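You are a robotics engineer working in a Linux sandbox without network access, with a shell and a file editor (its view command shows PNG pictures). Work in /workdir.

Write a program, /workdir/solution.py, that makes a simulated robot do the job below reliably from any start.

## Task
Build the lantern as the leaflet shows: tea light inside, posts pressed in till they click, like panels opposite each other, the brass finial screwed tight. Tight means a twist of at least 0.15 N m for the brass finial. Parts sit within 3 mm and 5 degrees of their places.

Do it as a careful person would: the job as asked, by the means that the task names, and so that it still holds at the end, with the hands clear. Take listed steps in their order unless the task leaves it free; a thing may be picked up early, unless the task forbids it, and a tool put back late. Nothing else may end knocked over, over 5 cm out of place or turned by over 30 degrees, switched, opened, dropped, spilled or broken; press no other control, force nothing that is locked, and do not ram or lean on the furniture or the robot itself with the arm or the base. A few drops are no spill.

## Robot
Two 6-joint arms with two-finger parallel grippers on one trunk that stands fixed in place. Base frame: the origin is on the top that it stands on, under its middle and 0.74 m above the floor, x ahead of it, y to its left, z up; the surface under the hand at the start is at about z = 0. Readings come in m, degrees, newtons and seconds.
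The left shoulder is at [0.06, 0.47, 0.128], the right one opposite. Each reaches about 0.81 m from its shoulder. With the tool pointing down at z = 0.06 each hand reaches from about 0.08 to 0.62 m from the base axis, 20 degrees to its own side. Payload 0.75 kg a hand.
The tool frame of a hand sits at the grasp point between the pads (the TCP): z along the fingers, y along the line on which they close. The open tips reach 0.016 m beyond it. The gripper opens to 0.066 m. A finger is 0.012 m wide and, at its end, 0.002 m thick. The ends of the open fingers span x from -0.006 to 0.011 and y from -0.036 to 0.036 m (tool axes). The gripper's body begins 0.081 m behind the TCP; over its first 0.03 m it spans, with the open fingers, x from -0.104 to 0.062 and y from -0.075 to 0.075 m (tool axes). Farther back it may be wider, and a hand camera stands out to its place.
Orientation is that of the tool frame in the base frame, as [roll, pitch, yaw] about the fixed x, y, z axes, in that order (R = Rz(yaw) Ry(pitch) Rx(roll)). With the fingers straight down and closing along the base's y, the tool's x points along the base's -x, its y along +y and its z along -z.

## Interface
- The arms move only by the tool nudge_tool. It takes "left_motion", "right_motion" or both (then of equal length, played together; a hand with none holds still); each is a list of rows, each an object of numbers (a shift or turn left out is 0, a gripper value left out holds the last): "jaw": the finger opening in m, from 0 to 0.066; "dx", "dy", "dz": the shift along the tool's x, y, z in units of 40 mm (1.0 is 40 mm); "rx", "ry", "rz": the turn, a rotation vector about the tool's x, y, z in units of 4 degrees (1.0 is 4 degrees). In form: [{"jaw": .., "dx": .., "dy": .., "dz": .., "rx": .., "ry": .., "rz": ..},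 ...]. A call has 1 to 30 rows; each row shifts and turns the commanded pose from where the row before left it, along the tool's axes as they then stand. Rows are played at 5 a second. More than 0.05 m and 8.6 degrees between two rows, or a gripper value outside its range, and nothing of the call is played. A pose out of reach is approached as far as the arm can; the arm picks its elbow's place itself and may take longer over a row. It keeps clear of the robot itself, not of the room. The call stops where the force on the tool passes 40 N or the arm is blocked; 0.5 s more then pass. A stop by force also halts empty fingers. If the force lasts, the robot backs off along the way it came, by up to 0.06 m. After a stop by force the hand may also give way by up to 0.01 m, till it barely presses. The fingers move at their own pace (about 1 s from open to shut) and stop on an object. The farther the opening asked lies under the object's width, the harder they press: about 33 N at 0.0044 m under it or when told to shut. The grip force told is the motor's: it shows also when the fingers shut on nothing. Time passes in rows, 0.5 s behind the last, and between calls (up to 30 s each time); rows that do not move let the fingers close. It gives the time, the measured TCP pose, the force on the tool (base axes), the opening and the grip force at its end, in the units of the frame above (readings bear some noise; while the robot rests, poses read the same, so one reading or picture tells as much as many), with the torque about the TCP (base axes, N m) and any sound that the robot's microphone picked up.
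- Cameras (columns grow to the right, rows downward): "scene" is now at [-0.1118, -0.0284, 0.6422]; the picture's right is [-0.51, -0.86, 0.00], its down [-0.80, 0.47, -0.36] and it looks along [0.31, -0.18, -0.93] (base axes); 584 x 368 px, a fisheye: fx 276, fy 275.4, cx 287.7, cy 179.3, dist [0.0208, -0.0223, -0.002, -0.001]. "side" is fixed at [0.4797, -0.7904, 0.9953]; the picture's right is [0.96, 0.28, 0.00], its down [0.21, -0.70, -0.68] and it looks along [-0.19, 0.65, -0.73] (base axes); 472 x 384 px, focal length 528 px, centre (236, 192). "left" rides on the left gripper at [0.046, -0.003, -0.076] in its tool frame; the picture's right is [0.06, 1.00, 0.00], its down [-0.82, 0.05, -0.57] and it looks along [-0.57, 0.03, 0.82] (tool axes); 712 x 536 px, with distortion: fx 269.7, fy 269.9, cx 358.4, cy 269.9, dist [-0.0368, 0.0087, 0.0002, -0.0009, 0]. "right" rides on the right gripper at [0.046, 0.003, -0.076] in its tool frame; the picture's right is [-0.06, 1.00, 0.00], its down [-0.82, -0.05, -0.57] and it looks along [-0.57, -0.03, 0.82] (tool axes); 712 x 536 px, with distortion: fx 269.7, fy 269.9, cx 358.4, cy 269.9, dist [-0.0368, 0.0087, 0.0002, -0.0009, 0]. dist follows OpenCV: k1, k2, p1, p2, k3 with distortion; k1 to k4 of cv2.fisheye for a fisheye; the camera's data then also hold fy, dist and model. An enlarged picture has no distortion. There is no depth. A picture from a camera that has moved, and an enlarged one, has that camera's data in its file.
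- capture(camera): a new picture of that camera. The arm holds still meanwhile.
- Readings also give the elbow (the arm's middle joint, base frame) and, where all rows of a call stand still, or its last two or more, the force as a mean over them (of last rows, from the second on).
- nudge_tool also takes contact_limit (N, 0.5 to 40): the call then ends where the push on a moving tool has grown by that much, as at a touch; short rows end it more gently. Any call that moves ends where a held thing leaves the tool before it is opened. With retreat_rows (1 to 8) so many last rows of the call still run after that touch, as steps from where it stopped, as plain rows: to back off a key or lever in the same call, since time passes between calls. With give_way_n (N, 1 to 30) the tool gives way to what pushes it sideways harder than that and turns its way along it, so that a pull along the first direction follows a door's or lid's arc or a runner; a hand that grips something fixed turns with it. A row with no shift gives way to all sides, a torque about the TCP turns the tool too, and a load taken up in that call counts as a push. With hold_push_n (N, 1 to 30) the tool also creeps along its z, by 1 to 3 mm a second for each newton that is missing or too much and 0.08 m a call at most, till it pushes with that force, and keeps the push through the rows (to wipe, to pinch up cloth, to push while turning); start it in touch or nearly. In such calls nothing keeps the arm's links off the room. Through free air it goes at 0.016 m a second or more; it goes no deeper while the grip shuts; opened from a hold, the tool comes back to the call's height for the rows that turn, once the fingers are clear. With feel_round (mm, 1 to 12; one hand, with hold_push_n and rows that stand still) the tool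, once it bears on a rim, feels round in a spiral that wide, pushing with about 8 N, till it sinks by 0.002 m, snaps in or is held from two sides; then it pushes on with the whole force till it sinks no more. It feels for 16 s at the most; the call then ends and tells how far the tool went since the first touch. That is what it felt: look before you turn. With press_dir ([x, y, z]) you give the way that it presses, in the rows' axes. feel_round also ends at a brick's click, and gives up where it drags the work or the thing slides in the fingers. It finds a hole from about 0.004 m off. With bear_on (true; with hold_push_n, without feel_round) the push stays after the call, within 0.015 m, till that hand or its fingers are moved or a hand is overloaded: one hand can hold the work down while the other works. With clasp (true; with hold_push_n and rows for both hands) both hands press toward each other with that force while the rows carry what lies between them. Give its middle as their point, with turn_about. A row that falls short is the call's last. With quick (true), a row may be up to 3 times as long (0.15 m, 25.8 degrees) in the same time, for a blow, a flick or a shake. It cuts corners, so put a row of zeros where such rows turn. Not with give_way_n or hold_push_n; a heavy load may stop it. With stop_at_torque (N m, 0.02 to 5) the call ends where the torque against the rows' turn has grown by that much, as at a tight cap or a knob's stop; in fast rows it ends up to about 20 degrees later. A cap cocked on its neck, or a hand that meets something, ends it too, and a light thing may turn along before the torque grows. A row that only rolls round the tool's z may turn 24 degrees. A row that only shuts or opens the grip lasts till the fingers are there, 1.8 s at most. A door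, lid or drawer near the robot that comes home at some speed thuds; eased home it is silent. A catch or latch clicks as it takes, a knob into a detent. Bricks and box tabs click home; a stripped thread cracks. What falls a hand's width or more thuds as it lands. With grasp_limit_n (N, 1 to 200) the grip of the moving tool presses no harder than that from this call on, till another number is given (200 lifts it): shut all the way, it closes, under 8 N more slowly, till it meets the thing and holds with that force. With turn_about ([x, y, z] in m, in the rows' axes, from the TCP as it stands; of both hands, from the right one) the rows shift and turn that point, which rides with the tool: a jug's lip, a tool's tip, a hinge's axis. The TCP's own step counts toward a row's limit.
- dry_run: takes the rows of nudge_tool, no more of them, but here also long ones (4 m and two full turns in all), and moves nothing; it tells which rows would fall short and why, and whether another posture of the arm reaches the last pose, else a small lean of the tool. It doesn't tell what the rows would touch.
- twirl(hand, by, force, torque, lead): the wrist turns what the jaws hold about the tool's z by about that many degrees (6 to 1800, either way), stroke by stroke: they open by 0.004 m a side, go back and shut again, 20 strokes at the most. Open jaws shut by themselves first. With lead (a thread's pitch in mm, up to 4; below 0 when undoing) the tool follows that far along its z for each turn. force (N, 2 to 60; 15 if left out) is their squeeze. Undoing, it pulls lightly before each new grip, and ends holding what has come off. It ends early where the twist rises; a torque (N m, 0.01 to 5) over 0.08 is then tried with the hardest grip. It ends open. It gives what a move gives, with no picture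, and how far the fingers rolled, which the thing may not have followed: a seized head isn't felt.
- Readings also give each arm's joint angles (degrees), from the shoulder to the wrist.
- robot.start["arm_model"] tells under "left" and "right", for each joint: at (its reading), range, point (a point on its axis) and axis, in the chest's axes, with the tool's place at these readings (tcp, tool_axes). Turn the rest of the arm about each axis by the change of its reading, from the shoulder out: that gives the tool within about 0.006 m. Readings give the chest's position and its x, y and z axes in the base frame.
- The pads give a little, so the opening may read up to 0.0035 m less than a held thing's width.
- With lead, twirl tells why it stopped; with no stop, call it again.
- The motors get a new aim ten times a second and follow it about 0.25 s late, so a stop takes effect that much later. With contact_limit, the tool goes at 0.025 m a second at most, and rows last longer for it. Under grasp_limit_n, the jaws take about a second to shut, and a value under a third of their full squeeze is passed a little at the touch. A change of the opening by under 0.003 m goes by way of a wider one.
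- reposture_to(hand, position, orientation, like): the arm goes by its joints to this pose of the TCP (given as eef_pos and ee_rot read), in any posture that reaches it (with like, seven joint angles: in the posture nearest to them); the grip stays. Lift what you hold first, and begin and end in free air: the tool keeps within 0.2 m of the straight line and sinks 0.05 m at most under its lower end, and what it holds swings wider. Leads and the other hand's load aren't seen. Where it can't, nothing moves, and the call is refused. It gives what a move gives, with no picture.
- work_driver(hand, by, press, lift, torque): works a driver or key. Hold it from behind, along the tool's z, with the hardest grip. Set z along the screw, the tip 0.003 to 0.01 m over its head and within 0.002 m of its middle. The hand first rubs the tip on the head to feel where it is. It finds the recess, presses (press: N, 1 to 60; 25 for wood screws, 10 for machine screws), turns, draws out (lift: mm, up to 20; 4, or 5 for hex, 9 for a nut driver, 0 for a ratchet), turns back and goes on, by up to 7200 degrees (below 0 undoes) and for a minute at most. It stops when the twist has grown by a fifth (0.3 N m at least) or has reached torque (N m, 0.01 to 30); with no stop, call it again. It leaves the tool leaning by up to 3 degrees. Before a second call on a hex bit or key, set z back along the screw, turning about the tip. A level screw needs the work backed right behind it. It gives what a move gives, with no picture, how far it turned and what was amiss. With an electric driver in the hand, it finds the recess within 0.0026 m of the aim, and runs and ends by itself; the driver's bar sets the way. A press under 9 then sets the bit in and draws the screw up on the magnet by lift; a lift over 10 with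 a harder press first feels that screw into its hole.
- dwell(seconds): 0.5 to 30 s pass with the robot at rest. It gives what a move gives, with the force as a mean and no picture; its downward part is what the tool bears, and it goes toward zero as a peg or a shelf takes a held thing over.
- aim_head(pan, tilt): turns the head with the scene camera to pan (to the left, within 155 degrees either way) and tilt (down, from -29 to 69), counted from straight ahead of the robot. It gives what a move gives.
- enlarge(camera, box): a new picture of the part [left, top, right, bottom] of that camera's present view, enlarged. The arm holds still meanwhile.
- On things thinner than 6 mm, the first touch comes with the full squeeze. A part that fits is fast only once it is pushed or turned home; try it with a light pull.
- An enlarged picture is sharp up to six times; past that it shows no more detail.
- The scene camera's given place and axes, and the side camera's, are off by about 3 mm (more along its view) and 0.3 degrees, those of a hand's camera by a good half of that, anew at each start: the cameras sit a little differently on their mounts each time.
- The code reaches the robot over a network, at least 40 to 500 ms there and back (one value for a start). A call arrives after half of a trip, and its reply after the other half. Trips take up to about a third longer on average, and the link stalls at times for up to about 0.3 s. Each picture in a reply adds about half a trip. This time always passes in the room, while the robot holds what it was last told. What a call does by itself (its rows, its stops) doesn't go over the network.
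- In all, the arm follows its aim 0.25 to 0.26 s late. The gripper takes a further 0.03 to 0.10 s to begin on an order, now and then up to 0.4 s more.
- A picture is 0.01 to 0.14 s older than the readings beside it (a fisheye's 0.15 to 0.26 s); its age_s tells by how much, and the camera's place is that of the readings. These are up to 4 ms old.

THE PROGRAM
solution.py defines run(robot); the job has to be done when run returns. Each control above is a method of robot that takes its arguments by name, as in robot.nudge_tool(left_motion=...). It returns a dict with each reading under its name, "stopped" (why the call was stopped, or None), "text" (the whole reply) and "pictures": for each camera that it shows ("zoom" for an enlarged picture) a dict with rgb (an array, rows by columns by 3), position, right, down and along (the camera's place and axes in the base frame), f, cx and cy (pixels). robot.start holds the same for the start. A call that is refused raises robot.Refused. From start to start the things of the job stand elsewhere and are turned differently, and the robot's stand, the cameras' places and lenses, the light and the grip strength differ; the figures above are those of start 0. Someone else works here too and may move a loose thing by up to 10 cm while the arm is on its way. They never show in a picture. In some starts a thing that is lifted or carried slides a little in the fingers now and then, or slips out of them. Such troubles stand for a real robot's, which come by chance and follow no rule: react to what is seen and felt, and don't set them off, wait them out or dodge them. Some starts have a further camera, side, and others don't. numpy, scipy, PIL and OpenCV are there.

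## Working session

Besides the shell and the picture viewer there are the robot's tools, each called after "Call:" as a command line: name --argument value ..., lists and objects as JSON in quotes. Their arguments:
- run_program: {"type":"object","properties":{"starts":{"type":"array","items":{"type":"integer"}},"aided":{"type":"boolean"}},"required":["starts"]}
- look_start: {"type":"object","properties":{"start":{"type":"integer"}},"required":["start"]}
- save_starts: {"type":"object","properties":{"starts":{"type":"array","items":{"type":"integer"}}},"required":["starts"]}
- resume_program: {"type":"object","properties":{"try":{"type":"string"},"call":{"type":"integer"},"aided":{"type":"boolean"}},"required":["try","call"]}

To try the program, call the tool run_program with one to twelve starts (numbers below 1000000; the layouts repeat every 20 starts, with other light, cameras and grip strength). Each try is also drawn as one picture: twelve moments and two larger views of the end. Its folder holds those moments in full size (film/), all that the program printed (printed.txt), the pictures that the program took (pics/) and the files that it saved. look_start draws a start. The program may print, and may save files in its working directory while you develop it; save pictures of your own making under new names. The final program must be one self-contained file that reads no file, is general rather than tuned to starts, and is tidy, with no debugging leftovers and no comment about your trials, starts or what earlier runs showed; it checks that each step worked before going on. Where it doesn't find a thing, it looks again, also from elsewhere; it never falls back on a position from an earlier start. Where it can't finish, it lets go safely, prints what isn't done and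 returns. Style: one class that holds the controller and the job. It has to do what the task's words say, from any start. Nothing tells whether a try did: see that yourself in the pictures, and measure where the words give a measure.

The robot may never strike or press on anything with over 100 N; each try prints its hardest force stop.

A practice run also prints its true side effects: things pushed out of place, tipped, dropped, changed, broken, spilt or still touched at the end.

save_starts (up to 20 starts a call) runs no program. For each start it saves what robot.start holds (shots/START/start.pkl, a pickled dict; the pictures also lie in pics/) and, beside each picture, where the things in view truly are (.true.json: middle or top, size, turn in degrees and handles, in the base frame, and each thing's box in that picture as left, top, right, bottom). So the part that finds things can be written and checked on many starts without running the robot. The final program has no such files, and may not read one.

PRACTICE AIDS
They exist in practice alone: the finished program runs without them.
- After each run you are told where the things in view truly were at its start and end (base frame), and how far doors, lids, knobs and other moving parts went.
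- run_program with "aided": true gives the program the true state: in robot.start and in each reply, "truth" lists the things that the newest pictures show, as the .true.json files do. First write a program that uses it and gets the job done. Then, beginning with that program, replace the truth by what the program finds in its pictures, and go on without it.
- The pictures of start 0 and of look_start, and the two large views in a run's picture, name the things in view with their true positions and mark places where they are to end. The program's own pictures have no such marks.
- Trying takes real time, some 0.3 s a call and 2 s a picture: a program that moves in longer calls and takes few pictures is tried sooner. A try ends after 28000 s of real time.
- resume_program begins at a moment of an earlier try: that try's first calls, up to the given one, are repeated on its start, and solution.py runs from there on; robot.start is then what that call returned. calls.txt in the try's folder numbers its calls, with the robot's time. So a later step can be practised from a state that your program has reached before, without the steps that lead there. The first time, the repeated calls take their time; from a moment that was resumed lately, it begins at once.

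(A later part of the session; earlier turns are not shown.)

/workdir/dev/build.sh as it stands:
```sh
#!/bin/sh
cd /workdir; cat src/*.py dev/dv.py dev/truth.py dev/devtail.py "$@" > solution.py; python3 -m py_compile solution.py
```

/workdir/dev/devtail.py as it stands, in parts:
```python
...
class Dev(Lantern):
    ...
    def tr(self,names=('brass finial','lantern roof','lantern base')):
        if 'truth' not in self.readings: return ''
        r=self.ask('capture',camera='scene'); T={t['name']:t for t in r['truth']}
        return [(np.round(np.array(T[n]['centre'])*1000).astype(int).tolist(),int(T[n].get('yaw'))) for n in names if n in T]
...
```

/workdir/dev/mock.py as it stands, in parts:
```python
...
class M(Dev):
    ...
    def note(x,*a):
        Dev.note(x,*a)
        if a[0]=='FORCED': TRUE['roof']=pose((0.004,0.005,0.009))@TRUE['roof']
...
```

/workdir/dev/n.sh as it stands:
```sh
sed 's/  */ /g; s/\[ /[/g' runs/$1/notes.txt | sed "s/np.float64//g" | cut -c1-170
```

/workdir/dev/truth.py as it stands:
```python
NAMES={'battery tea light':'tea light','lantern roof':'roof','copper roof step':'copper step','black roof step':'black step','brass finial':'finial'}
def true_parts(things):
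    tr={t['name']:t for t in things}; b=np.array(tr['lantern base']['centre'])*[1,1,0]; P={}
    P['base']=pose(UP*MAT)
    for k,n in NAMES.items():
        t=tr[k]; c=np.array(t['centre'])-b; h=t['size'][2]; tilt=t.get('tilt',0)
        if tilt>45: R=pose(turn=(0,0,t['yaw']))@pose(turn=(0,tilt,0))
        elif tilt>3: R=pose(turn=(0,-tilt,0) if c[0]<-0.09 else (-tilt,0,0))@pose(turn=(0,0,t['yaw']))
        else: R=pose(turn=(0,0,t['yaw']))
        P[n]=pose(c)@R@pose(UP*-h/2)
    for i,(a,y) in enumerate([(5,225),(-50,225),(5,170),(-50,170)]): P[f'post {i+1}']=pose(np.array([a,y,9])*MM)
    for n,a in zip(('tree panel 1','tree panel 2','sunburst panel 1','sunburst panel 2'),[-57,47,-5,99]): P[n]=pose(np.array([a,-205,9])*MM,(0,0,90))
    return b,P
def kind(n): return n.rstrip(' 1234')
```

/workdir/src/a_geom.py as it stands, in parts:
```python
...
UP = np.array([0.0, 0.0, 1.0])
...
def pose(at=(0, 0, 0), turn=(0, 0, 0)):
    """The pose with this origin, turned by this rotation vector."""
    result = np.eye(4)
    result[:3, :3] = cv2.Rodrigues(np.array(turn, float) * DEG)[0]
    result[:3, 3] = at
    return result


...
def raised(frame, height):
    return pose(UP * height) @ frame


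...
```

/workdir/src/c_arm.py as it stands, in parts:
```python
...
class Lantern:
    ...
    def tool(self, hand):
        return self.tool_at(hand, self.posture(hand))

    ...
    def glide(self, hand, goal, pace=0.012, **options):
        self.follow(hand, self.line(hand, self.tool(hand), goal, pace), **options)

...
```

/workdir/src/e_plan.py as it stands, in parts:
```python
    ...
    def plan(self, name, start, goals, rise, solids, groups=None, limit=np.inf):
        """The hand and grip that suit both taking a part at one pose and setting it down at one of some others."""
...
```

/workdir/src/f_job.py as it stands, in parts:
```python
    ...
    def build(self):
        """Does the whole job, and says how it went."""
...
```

```bash
cd /workdir; cat dev/slides.py; python3 dev/slides.py 037 | cut -c1-200 | head -30; cat > dev/main_force.py <<'E'
def main(x):
    run_down=x.run_down; rng=np.random.default_rng(int(abs(x.readings['left_wrist_force'][0])*1000+abs(x.readings['right_wrist_force'][1])*10)); at=rng.choice([0,500,1100,1700]); state={}
    def spy(plan):
        r=run_down(plan); hand=plan.hand
        if plan.turned>at and not state and r:
            state[1]=1; t=x.tool(hand); a=rng.random()*6.28; side=np.array([np.cos(a),np.sin(a),0])*0.008
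            x.glide(hand,raised(t,0.013),0.004,gain=0); x.glide(hand,pose(side+UP*0.013)@t,0.004,gain=0); x.glide(hand,pose(side+UP*0.008)@t,0.003,gain=0)
            x.note('FORCED',plan.turned,x.tr())
        return r
    x.run_down=spy
    x.build(); x.note('END',x.clicks,len(x.steps),dict(x.setbacks),round(x.twist,2))
E
sh dev/build.sh dev/main_force.py; export OMP_NUM_THREADS=1; python3 dev/mock.py 3 | tail -3; grep -A22 FORCED /tmp/mock/3/notes.txt | cut -c1-120 | sed 's/  */ /g'
```

```text
import sys,re,glob,pickle,numpy as np
for d in sorted(glob.glob(f'runs/{sys.argv[1]}_start*')):
    L=pickle.load(open(d+'/log.pkl','rb')); N=[re.sub(r'\s+',' ',l).replace('[ ','[') for l in open(d+'/notes.txt')]
    held=None; out=[]; seen=set(); first={}
    for i,l in enumerate(N):
        m=re.search(r'PLAN (.*?) (left|right)',l)
        if m: name=m.group(1); held=None
        if 'gripped' in l: held=name
        m=re.match(r'\[(\d+) \S+ fit (.*?) \[(.*?)\] d \[(.*?)\] (\S+)',l)
        if m and m.group(2)==held and not any('SEATED' in k for k in N[i:i+4]) and m.group(1) not in seen:
            seen.add(m.group(1)); v=np.array([float(t) for t in m.group(4).split()])
            if np.linalg.norm(v[:3])>2.5 or np.linalg.norm(v[3:])>3.5: out.append(f"{m.group(1)}:{held} {v.round(0).astype(int).tolist()} {m.group(5)}")
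    print(d[-3:],'; '.join(out))
700 
701 
703 193:panel 3 [0, 0, -4, 0, 1, 0] 0.46; 227:panel 2 [0, -1, -4, 0, 0, 0] 0.41; 235:panel 2 [0, 0, -4, 0, 0, 0] 0.41; 296:roof [0, 1, -6, 0, 0, 0] 0.34; 350:copper step [-2, -1, -5, -2, 0, 0] 0.43
705 192:panel 3 [-2, 0, 2, 0, 0, 0] 0.43
706 71:post 4 [1, 5, 1, 4, -1, 1] 0.33
707 93:post 3 [0, -1, -3, -1, 0, 0] 0.23; 109:post 3 [0, -3, 0, -2, 0, 0] 0.26; 409:finial [1, 3, 0, 0, 0, 0] 0.11; 425:finial [-1, 0, -2, 0, 0, 0] 0.27
709 192:panel 3 [-1, 1, -2, 0, 0, 0] 0.45; 200:panel 3 [-1, 0, 3, 0, 0, 0] 0.45
711 251:panel 2 [-2, -2, -2, 0, 1, 0] 0.42; 259:panel 2 [0, 0, 3, 0, 0, 0] 0.43
713 
715 343:copper step [-1, -2, 2, 0, -1, 1] 0.32
716 339:roof [0, 2, 0, 5, 0, 0] 0.32; 379:copper step [-2, 1, -2, -1, 0, -1] 0.36; 405:black step [-2, 0, 0, -2, 0, 0] 0.34; 444:finial [-5, -1, -2, 0, 0, 0] 0.2
717 32:copper step [-2, -1, 4, 2, -1, 0] 0.37; 205:panel 1 [-2, -1, 2, 0, 1, 0] 0.5
The lantern is built, its posts have clicked, and its finial took 0.23 N m.
3 calls 394 left 0 real 9 {'mishaps': 1, 'slips': np.int64(0)}
[266 266s] FORCED 599.9909973942819 
[271 271s] MISHAP the roof keeps coming off its pegs
[271 271s] PLAN roof right [ 4. 3.6 173.5 -180. 15. -90. ] 0.0
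[274 274s] near [ 0. 0. -0.] [0. 0. 0.]
[275 275s] gripped [ 0. 0. 0. -0. 0. 0.] 0.056
[278 278s] near [-0. 0. -0.] [-0. 0. 0.]
[279 279s] TRY roof 0.008 [-0.4 0.2 10. -0. -0.1 0.1] [ 0. -0. 1. -0. 0. -0.] [0.3, 0.0, 0.9] IN
[280 280s] down -1 [-0. 0. -1. -0. 0. -0.] [0.3, 0.0, 0.9]
[283 283s] SEATED roof [-0. 0. -1. 0. 0. 0.] True
[289 289s] near [ 0. 0. -0.] [-0. 0. 0.]
[290 290s] ready [-0. 0. -0. 0. -0. -0.]
[291 291s] grip [-0. 0. -0. 0. -0. -0.] 0.023
[293 293s] turn 699 [-0. 0. 26.4] 0.023 [0.3, 0.0, 0.9] [0, 0, np.float64(0.13589263518436775)] 
[295 295s] turn 799 [-0. 0. 26.4] 0.023 [0.3, 0.0, 0.9] [0, 0, np.float64(0.12104075622753978)] 
[297 297s] turn 899 [-0. 0. 26.4] 0.023 [0.3, 0.0, 0.9] [0, 0, np.float64(0.12578626364630896)] 
[302 302s] near [ 0. 0. -0.] [0. 0. 0.]
[303 303s] ready [ 0. 0. -0. -0. 0. 0.]
[304 304s] grip [ 0. 0. -0. -0. 0. 0.] 0.023
[306 306s] turn 999 [-0. 0. 26.] 0.023 [0.3, 0.0, 0.9] [0, 0, np.float64(0.1505942838213337)] 
[308 308s] turn 1099 [-0. -0. 26.] 0.023 [0.3, 0.0, 0.9] [0, 0, np.float64(0.13971167345783533)] 
[310 310s] turn 1199 [-0. -0. 26.] 0.023 [0.3, 0.0, 0.9] [0, 0, np.float64(0.10282317825811506)] 
[315 315s] near [-0. 0. -0.] [0. 0. 0.]
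[316 316s] ready [-0. -0. -0. 0. 0. 0.]
```

```bash
cd /workdir; sh dev/n.sh 037_start703 | awk -F'[][ ]' '$2>=222 && $2<=240 || $2>=290 && $2<=330' | cut -c1-135; for r in 033 034 035 036; do python3 dev/slides.py $r | grep -E "\[-?[01], -?[01], -[3-9], " | cut -c1-260; done
```

```text
[222 347s] gripped [0.1 -0.6 -1.3 -0.1 -0.4 0.4] 0.0019
[226 355s] fit base [0. 0. 9.2 0. -0.1 0.2] d [0.3 -0.2 -0. 0. 0. 0.1] 0.29 1.0 1815 
[226 355s] fit base [-0. 0. 9.2 0. -0.1 0.2] d [0.3 -0.2 -0. 0. 0. 0.1] 0.29 1.0 1813 
[227 355s] fit base [-0.4 -1.1 10.9 -0.1 0.1 0.2] d [-0.4 -1.1 1.7 -0.2 0.2 -0.1] 0.33 1.0 895 
[227 355s] fit panel 2 [48.2 1.7 153.1 -0.3 0.3 90.1] d [0.2 -0.8 -3.8 -0.1 0.2 -0. ] 0.41 1.0 410 
[227 355s] fit panel 2 [47.9 1.6 153.3 -0.2 0.4 89.9] d [-0. -0.8 -3.5 -0.3 0.3 -0.2] 0.42 1.0 273 
[227 355s] fit panel 2 [48.2 1.7 153. -0.3 0.3 90.1] d [0.3 0. -0.3 0.2 -0.1 0.1] 0.41 1.0 411 
[227 355s] fit panel 2 [47.9 1.6 153.3 -0.2 0.4 90. ] d [-0. -0.8 -3.6 -0.3 0.2 -0.2] 0.42 1.0 273 
[227 355s] fit panel 2 [48.2 1.7 153. -0.3 0.3 90.1] d [0.3 0. -0.3 0.2 -0.1 0.1] 0.41 1.0 411 
[228 358s] near [1.2 -1.2 -6.3] [-0.6 0.4 -0.2]
[229 360s] near [-0.6 -0.7 -3.3] [-0.4 0.4 -0.1]
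[230 361s] near [0. 0.2 -2.3] [0.1 0.1 0.1]
[231 363s] near [0.9 -0.4 -0. ] [-0.1 -0.2 0.2]
[232 365s] TRY sunburst panel 0.114 [1.7 -0.9 115.5 -0.2 -0.3 0. ] [-0.6 0.4 109.3 0. 0.1 0. ] [11.1, 14.3, 5.2] IN
[234 365s] fit base [0. 0.4 9.2 0. -0.1 0.2] d [0. 0.3 -0. 0. -0. -0. ] 0.28 1.0 1949 
[234 365s] fit base [0.1 0.3 9.2 0.1 -0.1 0.1] d [0.1 0.2 -0. 0. -0. -0.1] 0.28 1.0 1948 
[235 365s] fit base [-0.3 -1.1 11. -0.1 0.1 0.1] d [-0.4 -1.4 1.8 -0.2 0.2 -0. ] 0.33 1.0 872 
[235 365s] fit panel 2 [47.6 0.2 136.1 -0.2 0.1 90.3] d [0.2 -0.4 -4.5 -0.2 -0.1 0.1] 0.41 1.0 438 
[235 365s] fit panel 2 [47.3 0.1 136.4 -0. 0.4 90.2] d [-0. -0.5 -4.3 -0.4 0. -0. ] 0.41 1.0 263 
[235 365s] fit panel 2 [47.6 0.2 136. -0.2 0.2 90.3] d [0.3 0.1 -0.4 0.2 -0.1 0.1] 0.41 1.0 438 
[235 365s] fit panel 2 [47.3 0.1 136.3 -0. 0.3 90.2] d [-0. -0.5 -4.3 -0.4 0. 0. ] 0.4 1.0 298 
[235 365s] fit panel 2 [47.6 0.2 136. -0.2 0.2 90.3] d [0.3 0. -0.3 0.2 -0.2 0. ] 0.41 1.0 438 
[235 365s] LOOKED 0.114 [-9.3 -9.1] [-0.4 -0. 104.8 -0.2 -0. 0.1] IN
[236 368s] near [0. -0.2 0.1] [-0. -0.2 -0.1]
[237 370s] TRY sunburst panel 0.106 [0.9 -0.7 107.6 -0.1 -0.2 -0.2] [-1.8 2. 100.9 0.3 0.2 0.4] [7.2, 10.9, 4.2] IN
[239 370s] fit base [-0.1 0.4 9.2 0.1 -0.2 0.2] d [-0.1 0. -0. 0. -0. 0. ] 0.26 1.0 1790 
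[239 370s] fit base [-0.1 0.4 9.2 0.1 -0.2 0.2] d [-0.1 0. -0. 0. -0. 0. ] 0.26 1.0 1791 
[240 370s] fit base [-0.3 -2. 10.4 -0.1 -0. 0.2] d [-0.3 -2.4 1.2 -0.2 0.1 0. ] 0.34 1.0 865 
[240 370s] fit panel 2 [46.1 2.5 132.2 0.1 -0.4 90.3] d [-0.1 0. 0. -0. 0.1 -0.2] 0.38 1.0 426 
[240 370s] fit panel 2 [46.3 2.3 132. 0.2 0. 90.3] d [0.1 -0.2 -0.2 -0.4 0.2 -0.2] 0.39 1.0 287 
[240 370s] fit panel 2 [46.1 2.5 132.2 0.1 -0.3 90.3] d [-0.2 0.2 0.2 0.3 -0.1 0. ] 0.38 1.0 425 
[240 370s] fit panel 2 [46.3 2.3 132. 0.2 0. 90.3] d [0.1 -0.2 -0.2 -0.4 0.2 -0.2] 0.39 1.0 287 
[240 370s] fit panel 2 [46.1 2.5 132.2 0.1 -0.3 90.3] d [-0.2 0.2 0.2 0.3 -0.1 0. ] 0.38 1.0 426 
[240 370s] LOOKED 0.106 [-4.8 -5.4] [-1.9 2.1 100.9 0.3 0.3 0.1] IN
[290 448s] near [0.2 0.4 0.2] [-0.1 -0.2 0.3]
[291 450s] gripped [0. 0.5 -0.1 -0.1 -0.1 0.2] 0.0552
[295 456s] fit base [-1.2 0.2 9.2 0.1 -0.2 0.1] d [-1.1 0.1 0. 0. -0. 0. ] 0.3 1.0 428 
[296 456s] fit base [0.3 0.8 7. -0.1 0.1 0. ] d [1.5 0.6 -2.2 -0.1 0.2 -0.1] 0.29 1.0 426 
[296 456s] fit roof [-0.7 3.2 149.6 0.7 -0.4 -0.5] d [0.1 0.6 -6.2 0.3 -0. -0.2] 0.34 0.87 735 
[297 459s] near [0.8 -1. 7.3] [-0.4 -0.4 0.1]
[298 461s] near [1.7 -2.8 -1.2] [-0.4 0. 0.1]
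[299 463s] near [0.4 -0.8 -0.9] [0. 0.1 0. ]
[300 465s] HEARD snap
[300 465s] near [1.8 0.3 -0.7] [0.2 0. 0.2]
[301 466s] HEARD pop
[301 466s] TRY roof 0.008 [2.7 0.6 8.6 0.3 -0. 0.3] [1.1 0.5 4.2 -0.1 -0.1 0.3] [7.0, -13.3, 6.4] IN
[302 467s] down -1 [1. 0.6 4.2 -0.3 -0.2 0.3] [6.6, -12.8, 7.4]
[307 472s] fit base [-0.5 0.2 9.2 0.1 -0.2 0.2] d [0.7 -0. 0. 0. -0. 0.1] 0.26 1.0 698 
[307 472s] fit base [-0.5 0.2 9.2 0.1 -0.2 0.2] d [0.7 -0. -0. 0. -0. 0.1] 0.26 1.0 698 
[307 472s] fit roof [0.9 0.6 141.1 -4.7 -0.1 1.4] d [1.8 0.6 3.9 -4.7 0. 1.2] 0.36 0.78 670 
[307 472s] fit roof [0.9 0.6 141.1 -4.7 -0.1 1.3] d [1.7 0.6 -1.1 -4.8 0. 1.2] 0.37 0.78 669 
[307 472s] fit roof [0.8 0.7 141.2 -4.7 -0.1 1.4] d [1.7 0.7 -4.1 -4.8 0. 1.2] 0.37 0.78 669 
[307 472s] SEATED roof [1.8 0.6 3.9 -4.7 0. 1.2] True
[310 486s] fit base [-0.5 0.2 9.2 0.1 -0.2 0.2] d [0. 0. -0. 0. -0. 0.] 0.26 1.0 762 
[310 486s] fit base [-0.5 0.2 9.2 0.1 -0.2 0.2] d [0. 0. -0. 0. -0. 0.] 0.26 1.0 762 
[310 486s] fit roof [0.8 0.7 141.1 -4.7 -0. 1.3] d [1.7 0.7 3.9 -4.8 0.1 1.1] 0.39 0.81 937 
[310 486s] fit roof [0.8 0.8 141.1 -4.8 -0. 1.4] d [1.7 0.8 -1.1 -4.9 0.1 1.1] 0.4 0.81 933 
[310 486s] fit roof [0.8 0.8 141.1 -4.8 -0. 1.4] d [1.7 0.8 -4.1 -4.9 0.1 1.1] 0.39 0.81 935 
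[310 486s] SEATED roof [1.7 0.7 3.9 -4.8 0.1 1.1] True
[310 486s] MISHAP the roof doesn't sit in its place
[311 486s] fit roof [0.4 0.9 141.1 -4.7 -0. 1.4] d [-0.4 0.2 -0. -0. 0. 0. ] 0.41 1.0 389 
[311 486s] fit copper step [123.6 45.5 9. -0.4 -0. 62. ] d [-0.1 0. -0. -0. -0. 0. ] 0.55 0.5 18 **
[311 486s] fit black step [136.6 -197.3 9. 0.1 -0. 10.6] d [-0.1 0.1 -0. -0. -0. 0. ] 0.49 0.93 119 
[311 486s] fit finial [134.2 -288.1 8.4 0.1 -0.1 -1.7] d [-0.2 0. -0. 0. -0. -0. ] 0.32 0.95 136 
[311 486s] PLAN roof right [0.8 1.7 169.7 -180. 10.3 -88.7] 0.0
[313 493s] fit roof [0.7 0.6 140.9 -4.9 -0.2 1.4] d [-0.1 -0.1 -0.2 -0.2 -0.2 0.1] 0.37 0.93 289 
[315 496s] near [0.5 -0.4 1.5] [0.1 -0.1 -0.1]
[316 498s] HEARD snap
[316 498s] gripped [-0.2 0.4 0.3 0.3 -0.1 -0.1] 0.0555
[317 499s] HEARD pop
[320 501s] fit base [-0.6 0.5 9.2 0.1 -0.2 0.4] d [-0.2 0.3 0. 0. -0. 0.2] 0.3 1.0 480 
[321 501s] fit base [0.1 -1. 10.3 -0.1 0.1 0.4] d [0.8 -1.5 1. -0.1 0.3 0. ] 0.34 1.0 733 
[321 501s] fit roof [0.4 1.8 152.6 -0.2 0.1 0.4] d [0.3 0.9 0.1 -0.1 0.1 0.1] 0.32 0.91 902 
[322 504s] near [-0.3 -0.1 0.3] [0.4 -0.1 -0.1]
[323 505s] TRY roof 0.008 [0.5 -0.5 10.3 0.4 -0.1 -0.2] [-1.1 0.3 6.1 0.4 -0.1 -0.1] [1.4, 1.7, 3.6] blocked
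[326 507s] fit base [-1. 0.2 9.2 0.1 -0.2 0.2] d [-0.3 -0.2 0. 0. -0. -0.2] 0.31 1.0 480 
[327 507s] fit base [0. -0.9 10.3 -0. 0.1 0.3] d [1. -1.1 1. -0.1 0.3 0.1] 0.35 1.0 735 
[327 507s] fit roof [-3.9 -1. 153.8 -0.2 0.2 0.4] d [-0.6 -0.1 0.6 -0.3 0.2 -0. ] 0.27 0.9 900 
[327 507s] fit roof [-3.9 -1. 154.1 -0.5 0. 0.4] d [-0.6 -0.1 0.9 -0.7 0. -0. ] 0.27 0.9 903 
[327 507s] fit roof [-3.9 -1. 153.8 -0.2 0.2 0.4] d [0. -0. -0.3 0.3 0.1 -0. ] 0.27 0.9 901 
[327 507s] fit roof [-4. -1. 154. -0.4 0.1 0.4] d [-0.6 -0.1 0.8 -0.6 0.1 -0. ] 0.27 0.9 903 
[327 507s] fit roof [-3.9 -1. 153.8 -0.2 0.2 0.4] d [0. -0. -0.2 0.2 0.1 0. ] 0.27 0.9 900 
[328 510s] near [-0.3 0.4 3.8] [0.2 -0.3 -0.1]
[329 512s] near [0.6 0.3 2.1] [0.3 -0.3 -0.2]
[330 514s] near [-0.5 0.1 1.6] [0.2 -0.2 -0. ]
504 31:copper step [0, -1, -2, -1, 0, 0] 0.45; 208:panel 3 [-2, 1, -2, 0, 0, 0] 0.41; 295:roof [0, 0, -3, 0, 0, 0] 0.37; 336:copper step [0, -2, 2, 1, -1, 1] 0.39
605 252:panel 2 [-1, 0, -6, -1, 0, 1] 0.35; 340:roof [0, -1, -2, 0, 0, 0] 0.31; 436:finial [1, 6, 1, 0, 0, -1] 0.26
613 288:panel 4 [0, 0, -4, -1, 0, 0] 0.42
615 148:post 2 [-1, -1, 2, -2, 0, -1] 0.26; 167:post 2 [0, -1, -2, 0, 0, 1] 0.28; 180:post 2 [-1, -6, 0, -6, 1, 0] 0.32; 274:panel 2 [0, 0, -3, 0, 0, 0] 0.44
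600 128:post 3 [1, -2, -2, -2, 0, 2] 0.31; 355:copper step [-1, 1, -3, 0, 0, 0] 0.37; 380:black step [-1, 1, -4, -3, 0, 0] 0.33
606 312:roof [0, 0, -8, 0, 0, 0] 0.33; 333:copper step [-1, 2, -4, -1, 0, 0] 0.39; 894:roof [3, 0, 0, 0, 0, 0] 0.33
```

```bash
cd /workdir; ls; ls dev | head -100; wc -l src/*.py solution.py; ls runs | tail -15
```

```text
__pycache__
dev
out
pics
runs
shots
solution.py
src
start0
build.sh
devtail.py
dives.py
dives2.py
dv.py
e1.py
e10.py
e11.py
e12.py
e13.py
e14.py
e15.py
e16.py
e17.py
e18.py
e2.py
e3.py
e4.py
e5.py
e6.py
e7.py
e8.py
e9.py
ed.py
f1.py
fin.py
final.py
final_v1.py
g1.py
g2.py
g3.py
geo.py
hmm.py
k1.py
k10.py
k11.py
k12.py
k13.py
k14.py
k15.py
k16.py
k17.py
k18.py
k19.py
k2.py
k20.py
k3.py
k4.py
k5.py
k6.py
k7.py
k8.py
k9.py
kin.py
lay.py
lg.py
loc.py
m1.py
m2.py
m3.py
m4.py
m5.py
m6.py
m7.py
main.py
main_force.py
meas.py
mock.py
n.sh
ov.py
p1.py
p1s.sh
ph.py
pr.py
pre.py
r1.py
rel.py
roofs.py
seq.py
slides.py
src_bak_0245
src_bak_0430
src_bak_0545
src_bak_0700
src_bak_0720
src_bak_1000
src_bak_1240
src_bak_1410
steps.py
sumr.py
t1.py
t2.py
t3.py
t4.py
taps.py
truth.py
tw.py
tw2.py
xi.py
xlib.py
   314 src/a_geom.py
   318 src/b_vision.py
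   370 src/c_arm.py
   209 src/d_look.py
   132 src/e_plan.py
   663 src/f_job.py
  2100 solution.py
  4106 total
037_start715
037_start716
037_start717
038_start702
038_start704
038_start708
038_start710
038_start712
038_start714
038_start718
038_start719
038_start725
038_start731
038_start733
038_start736
```

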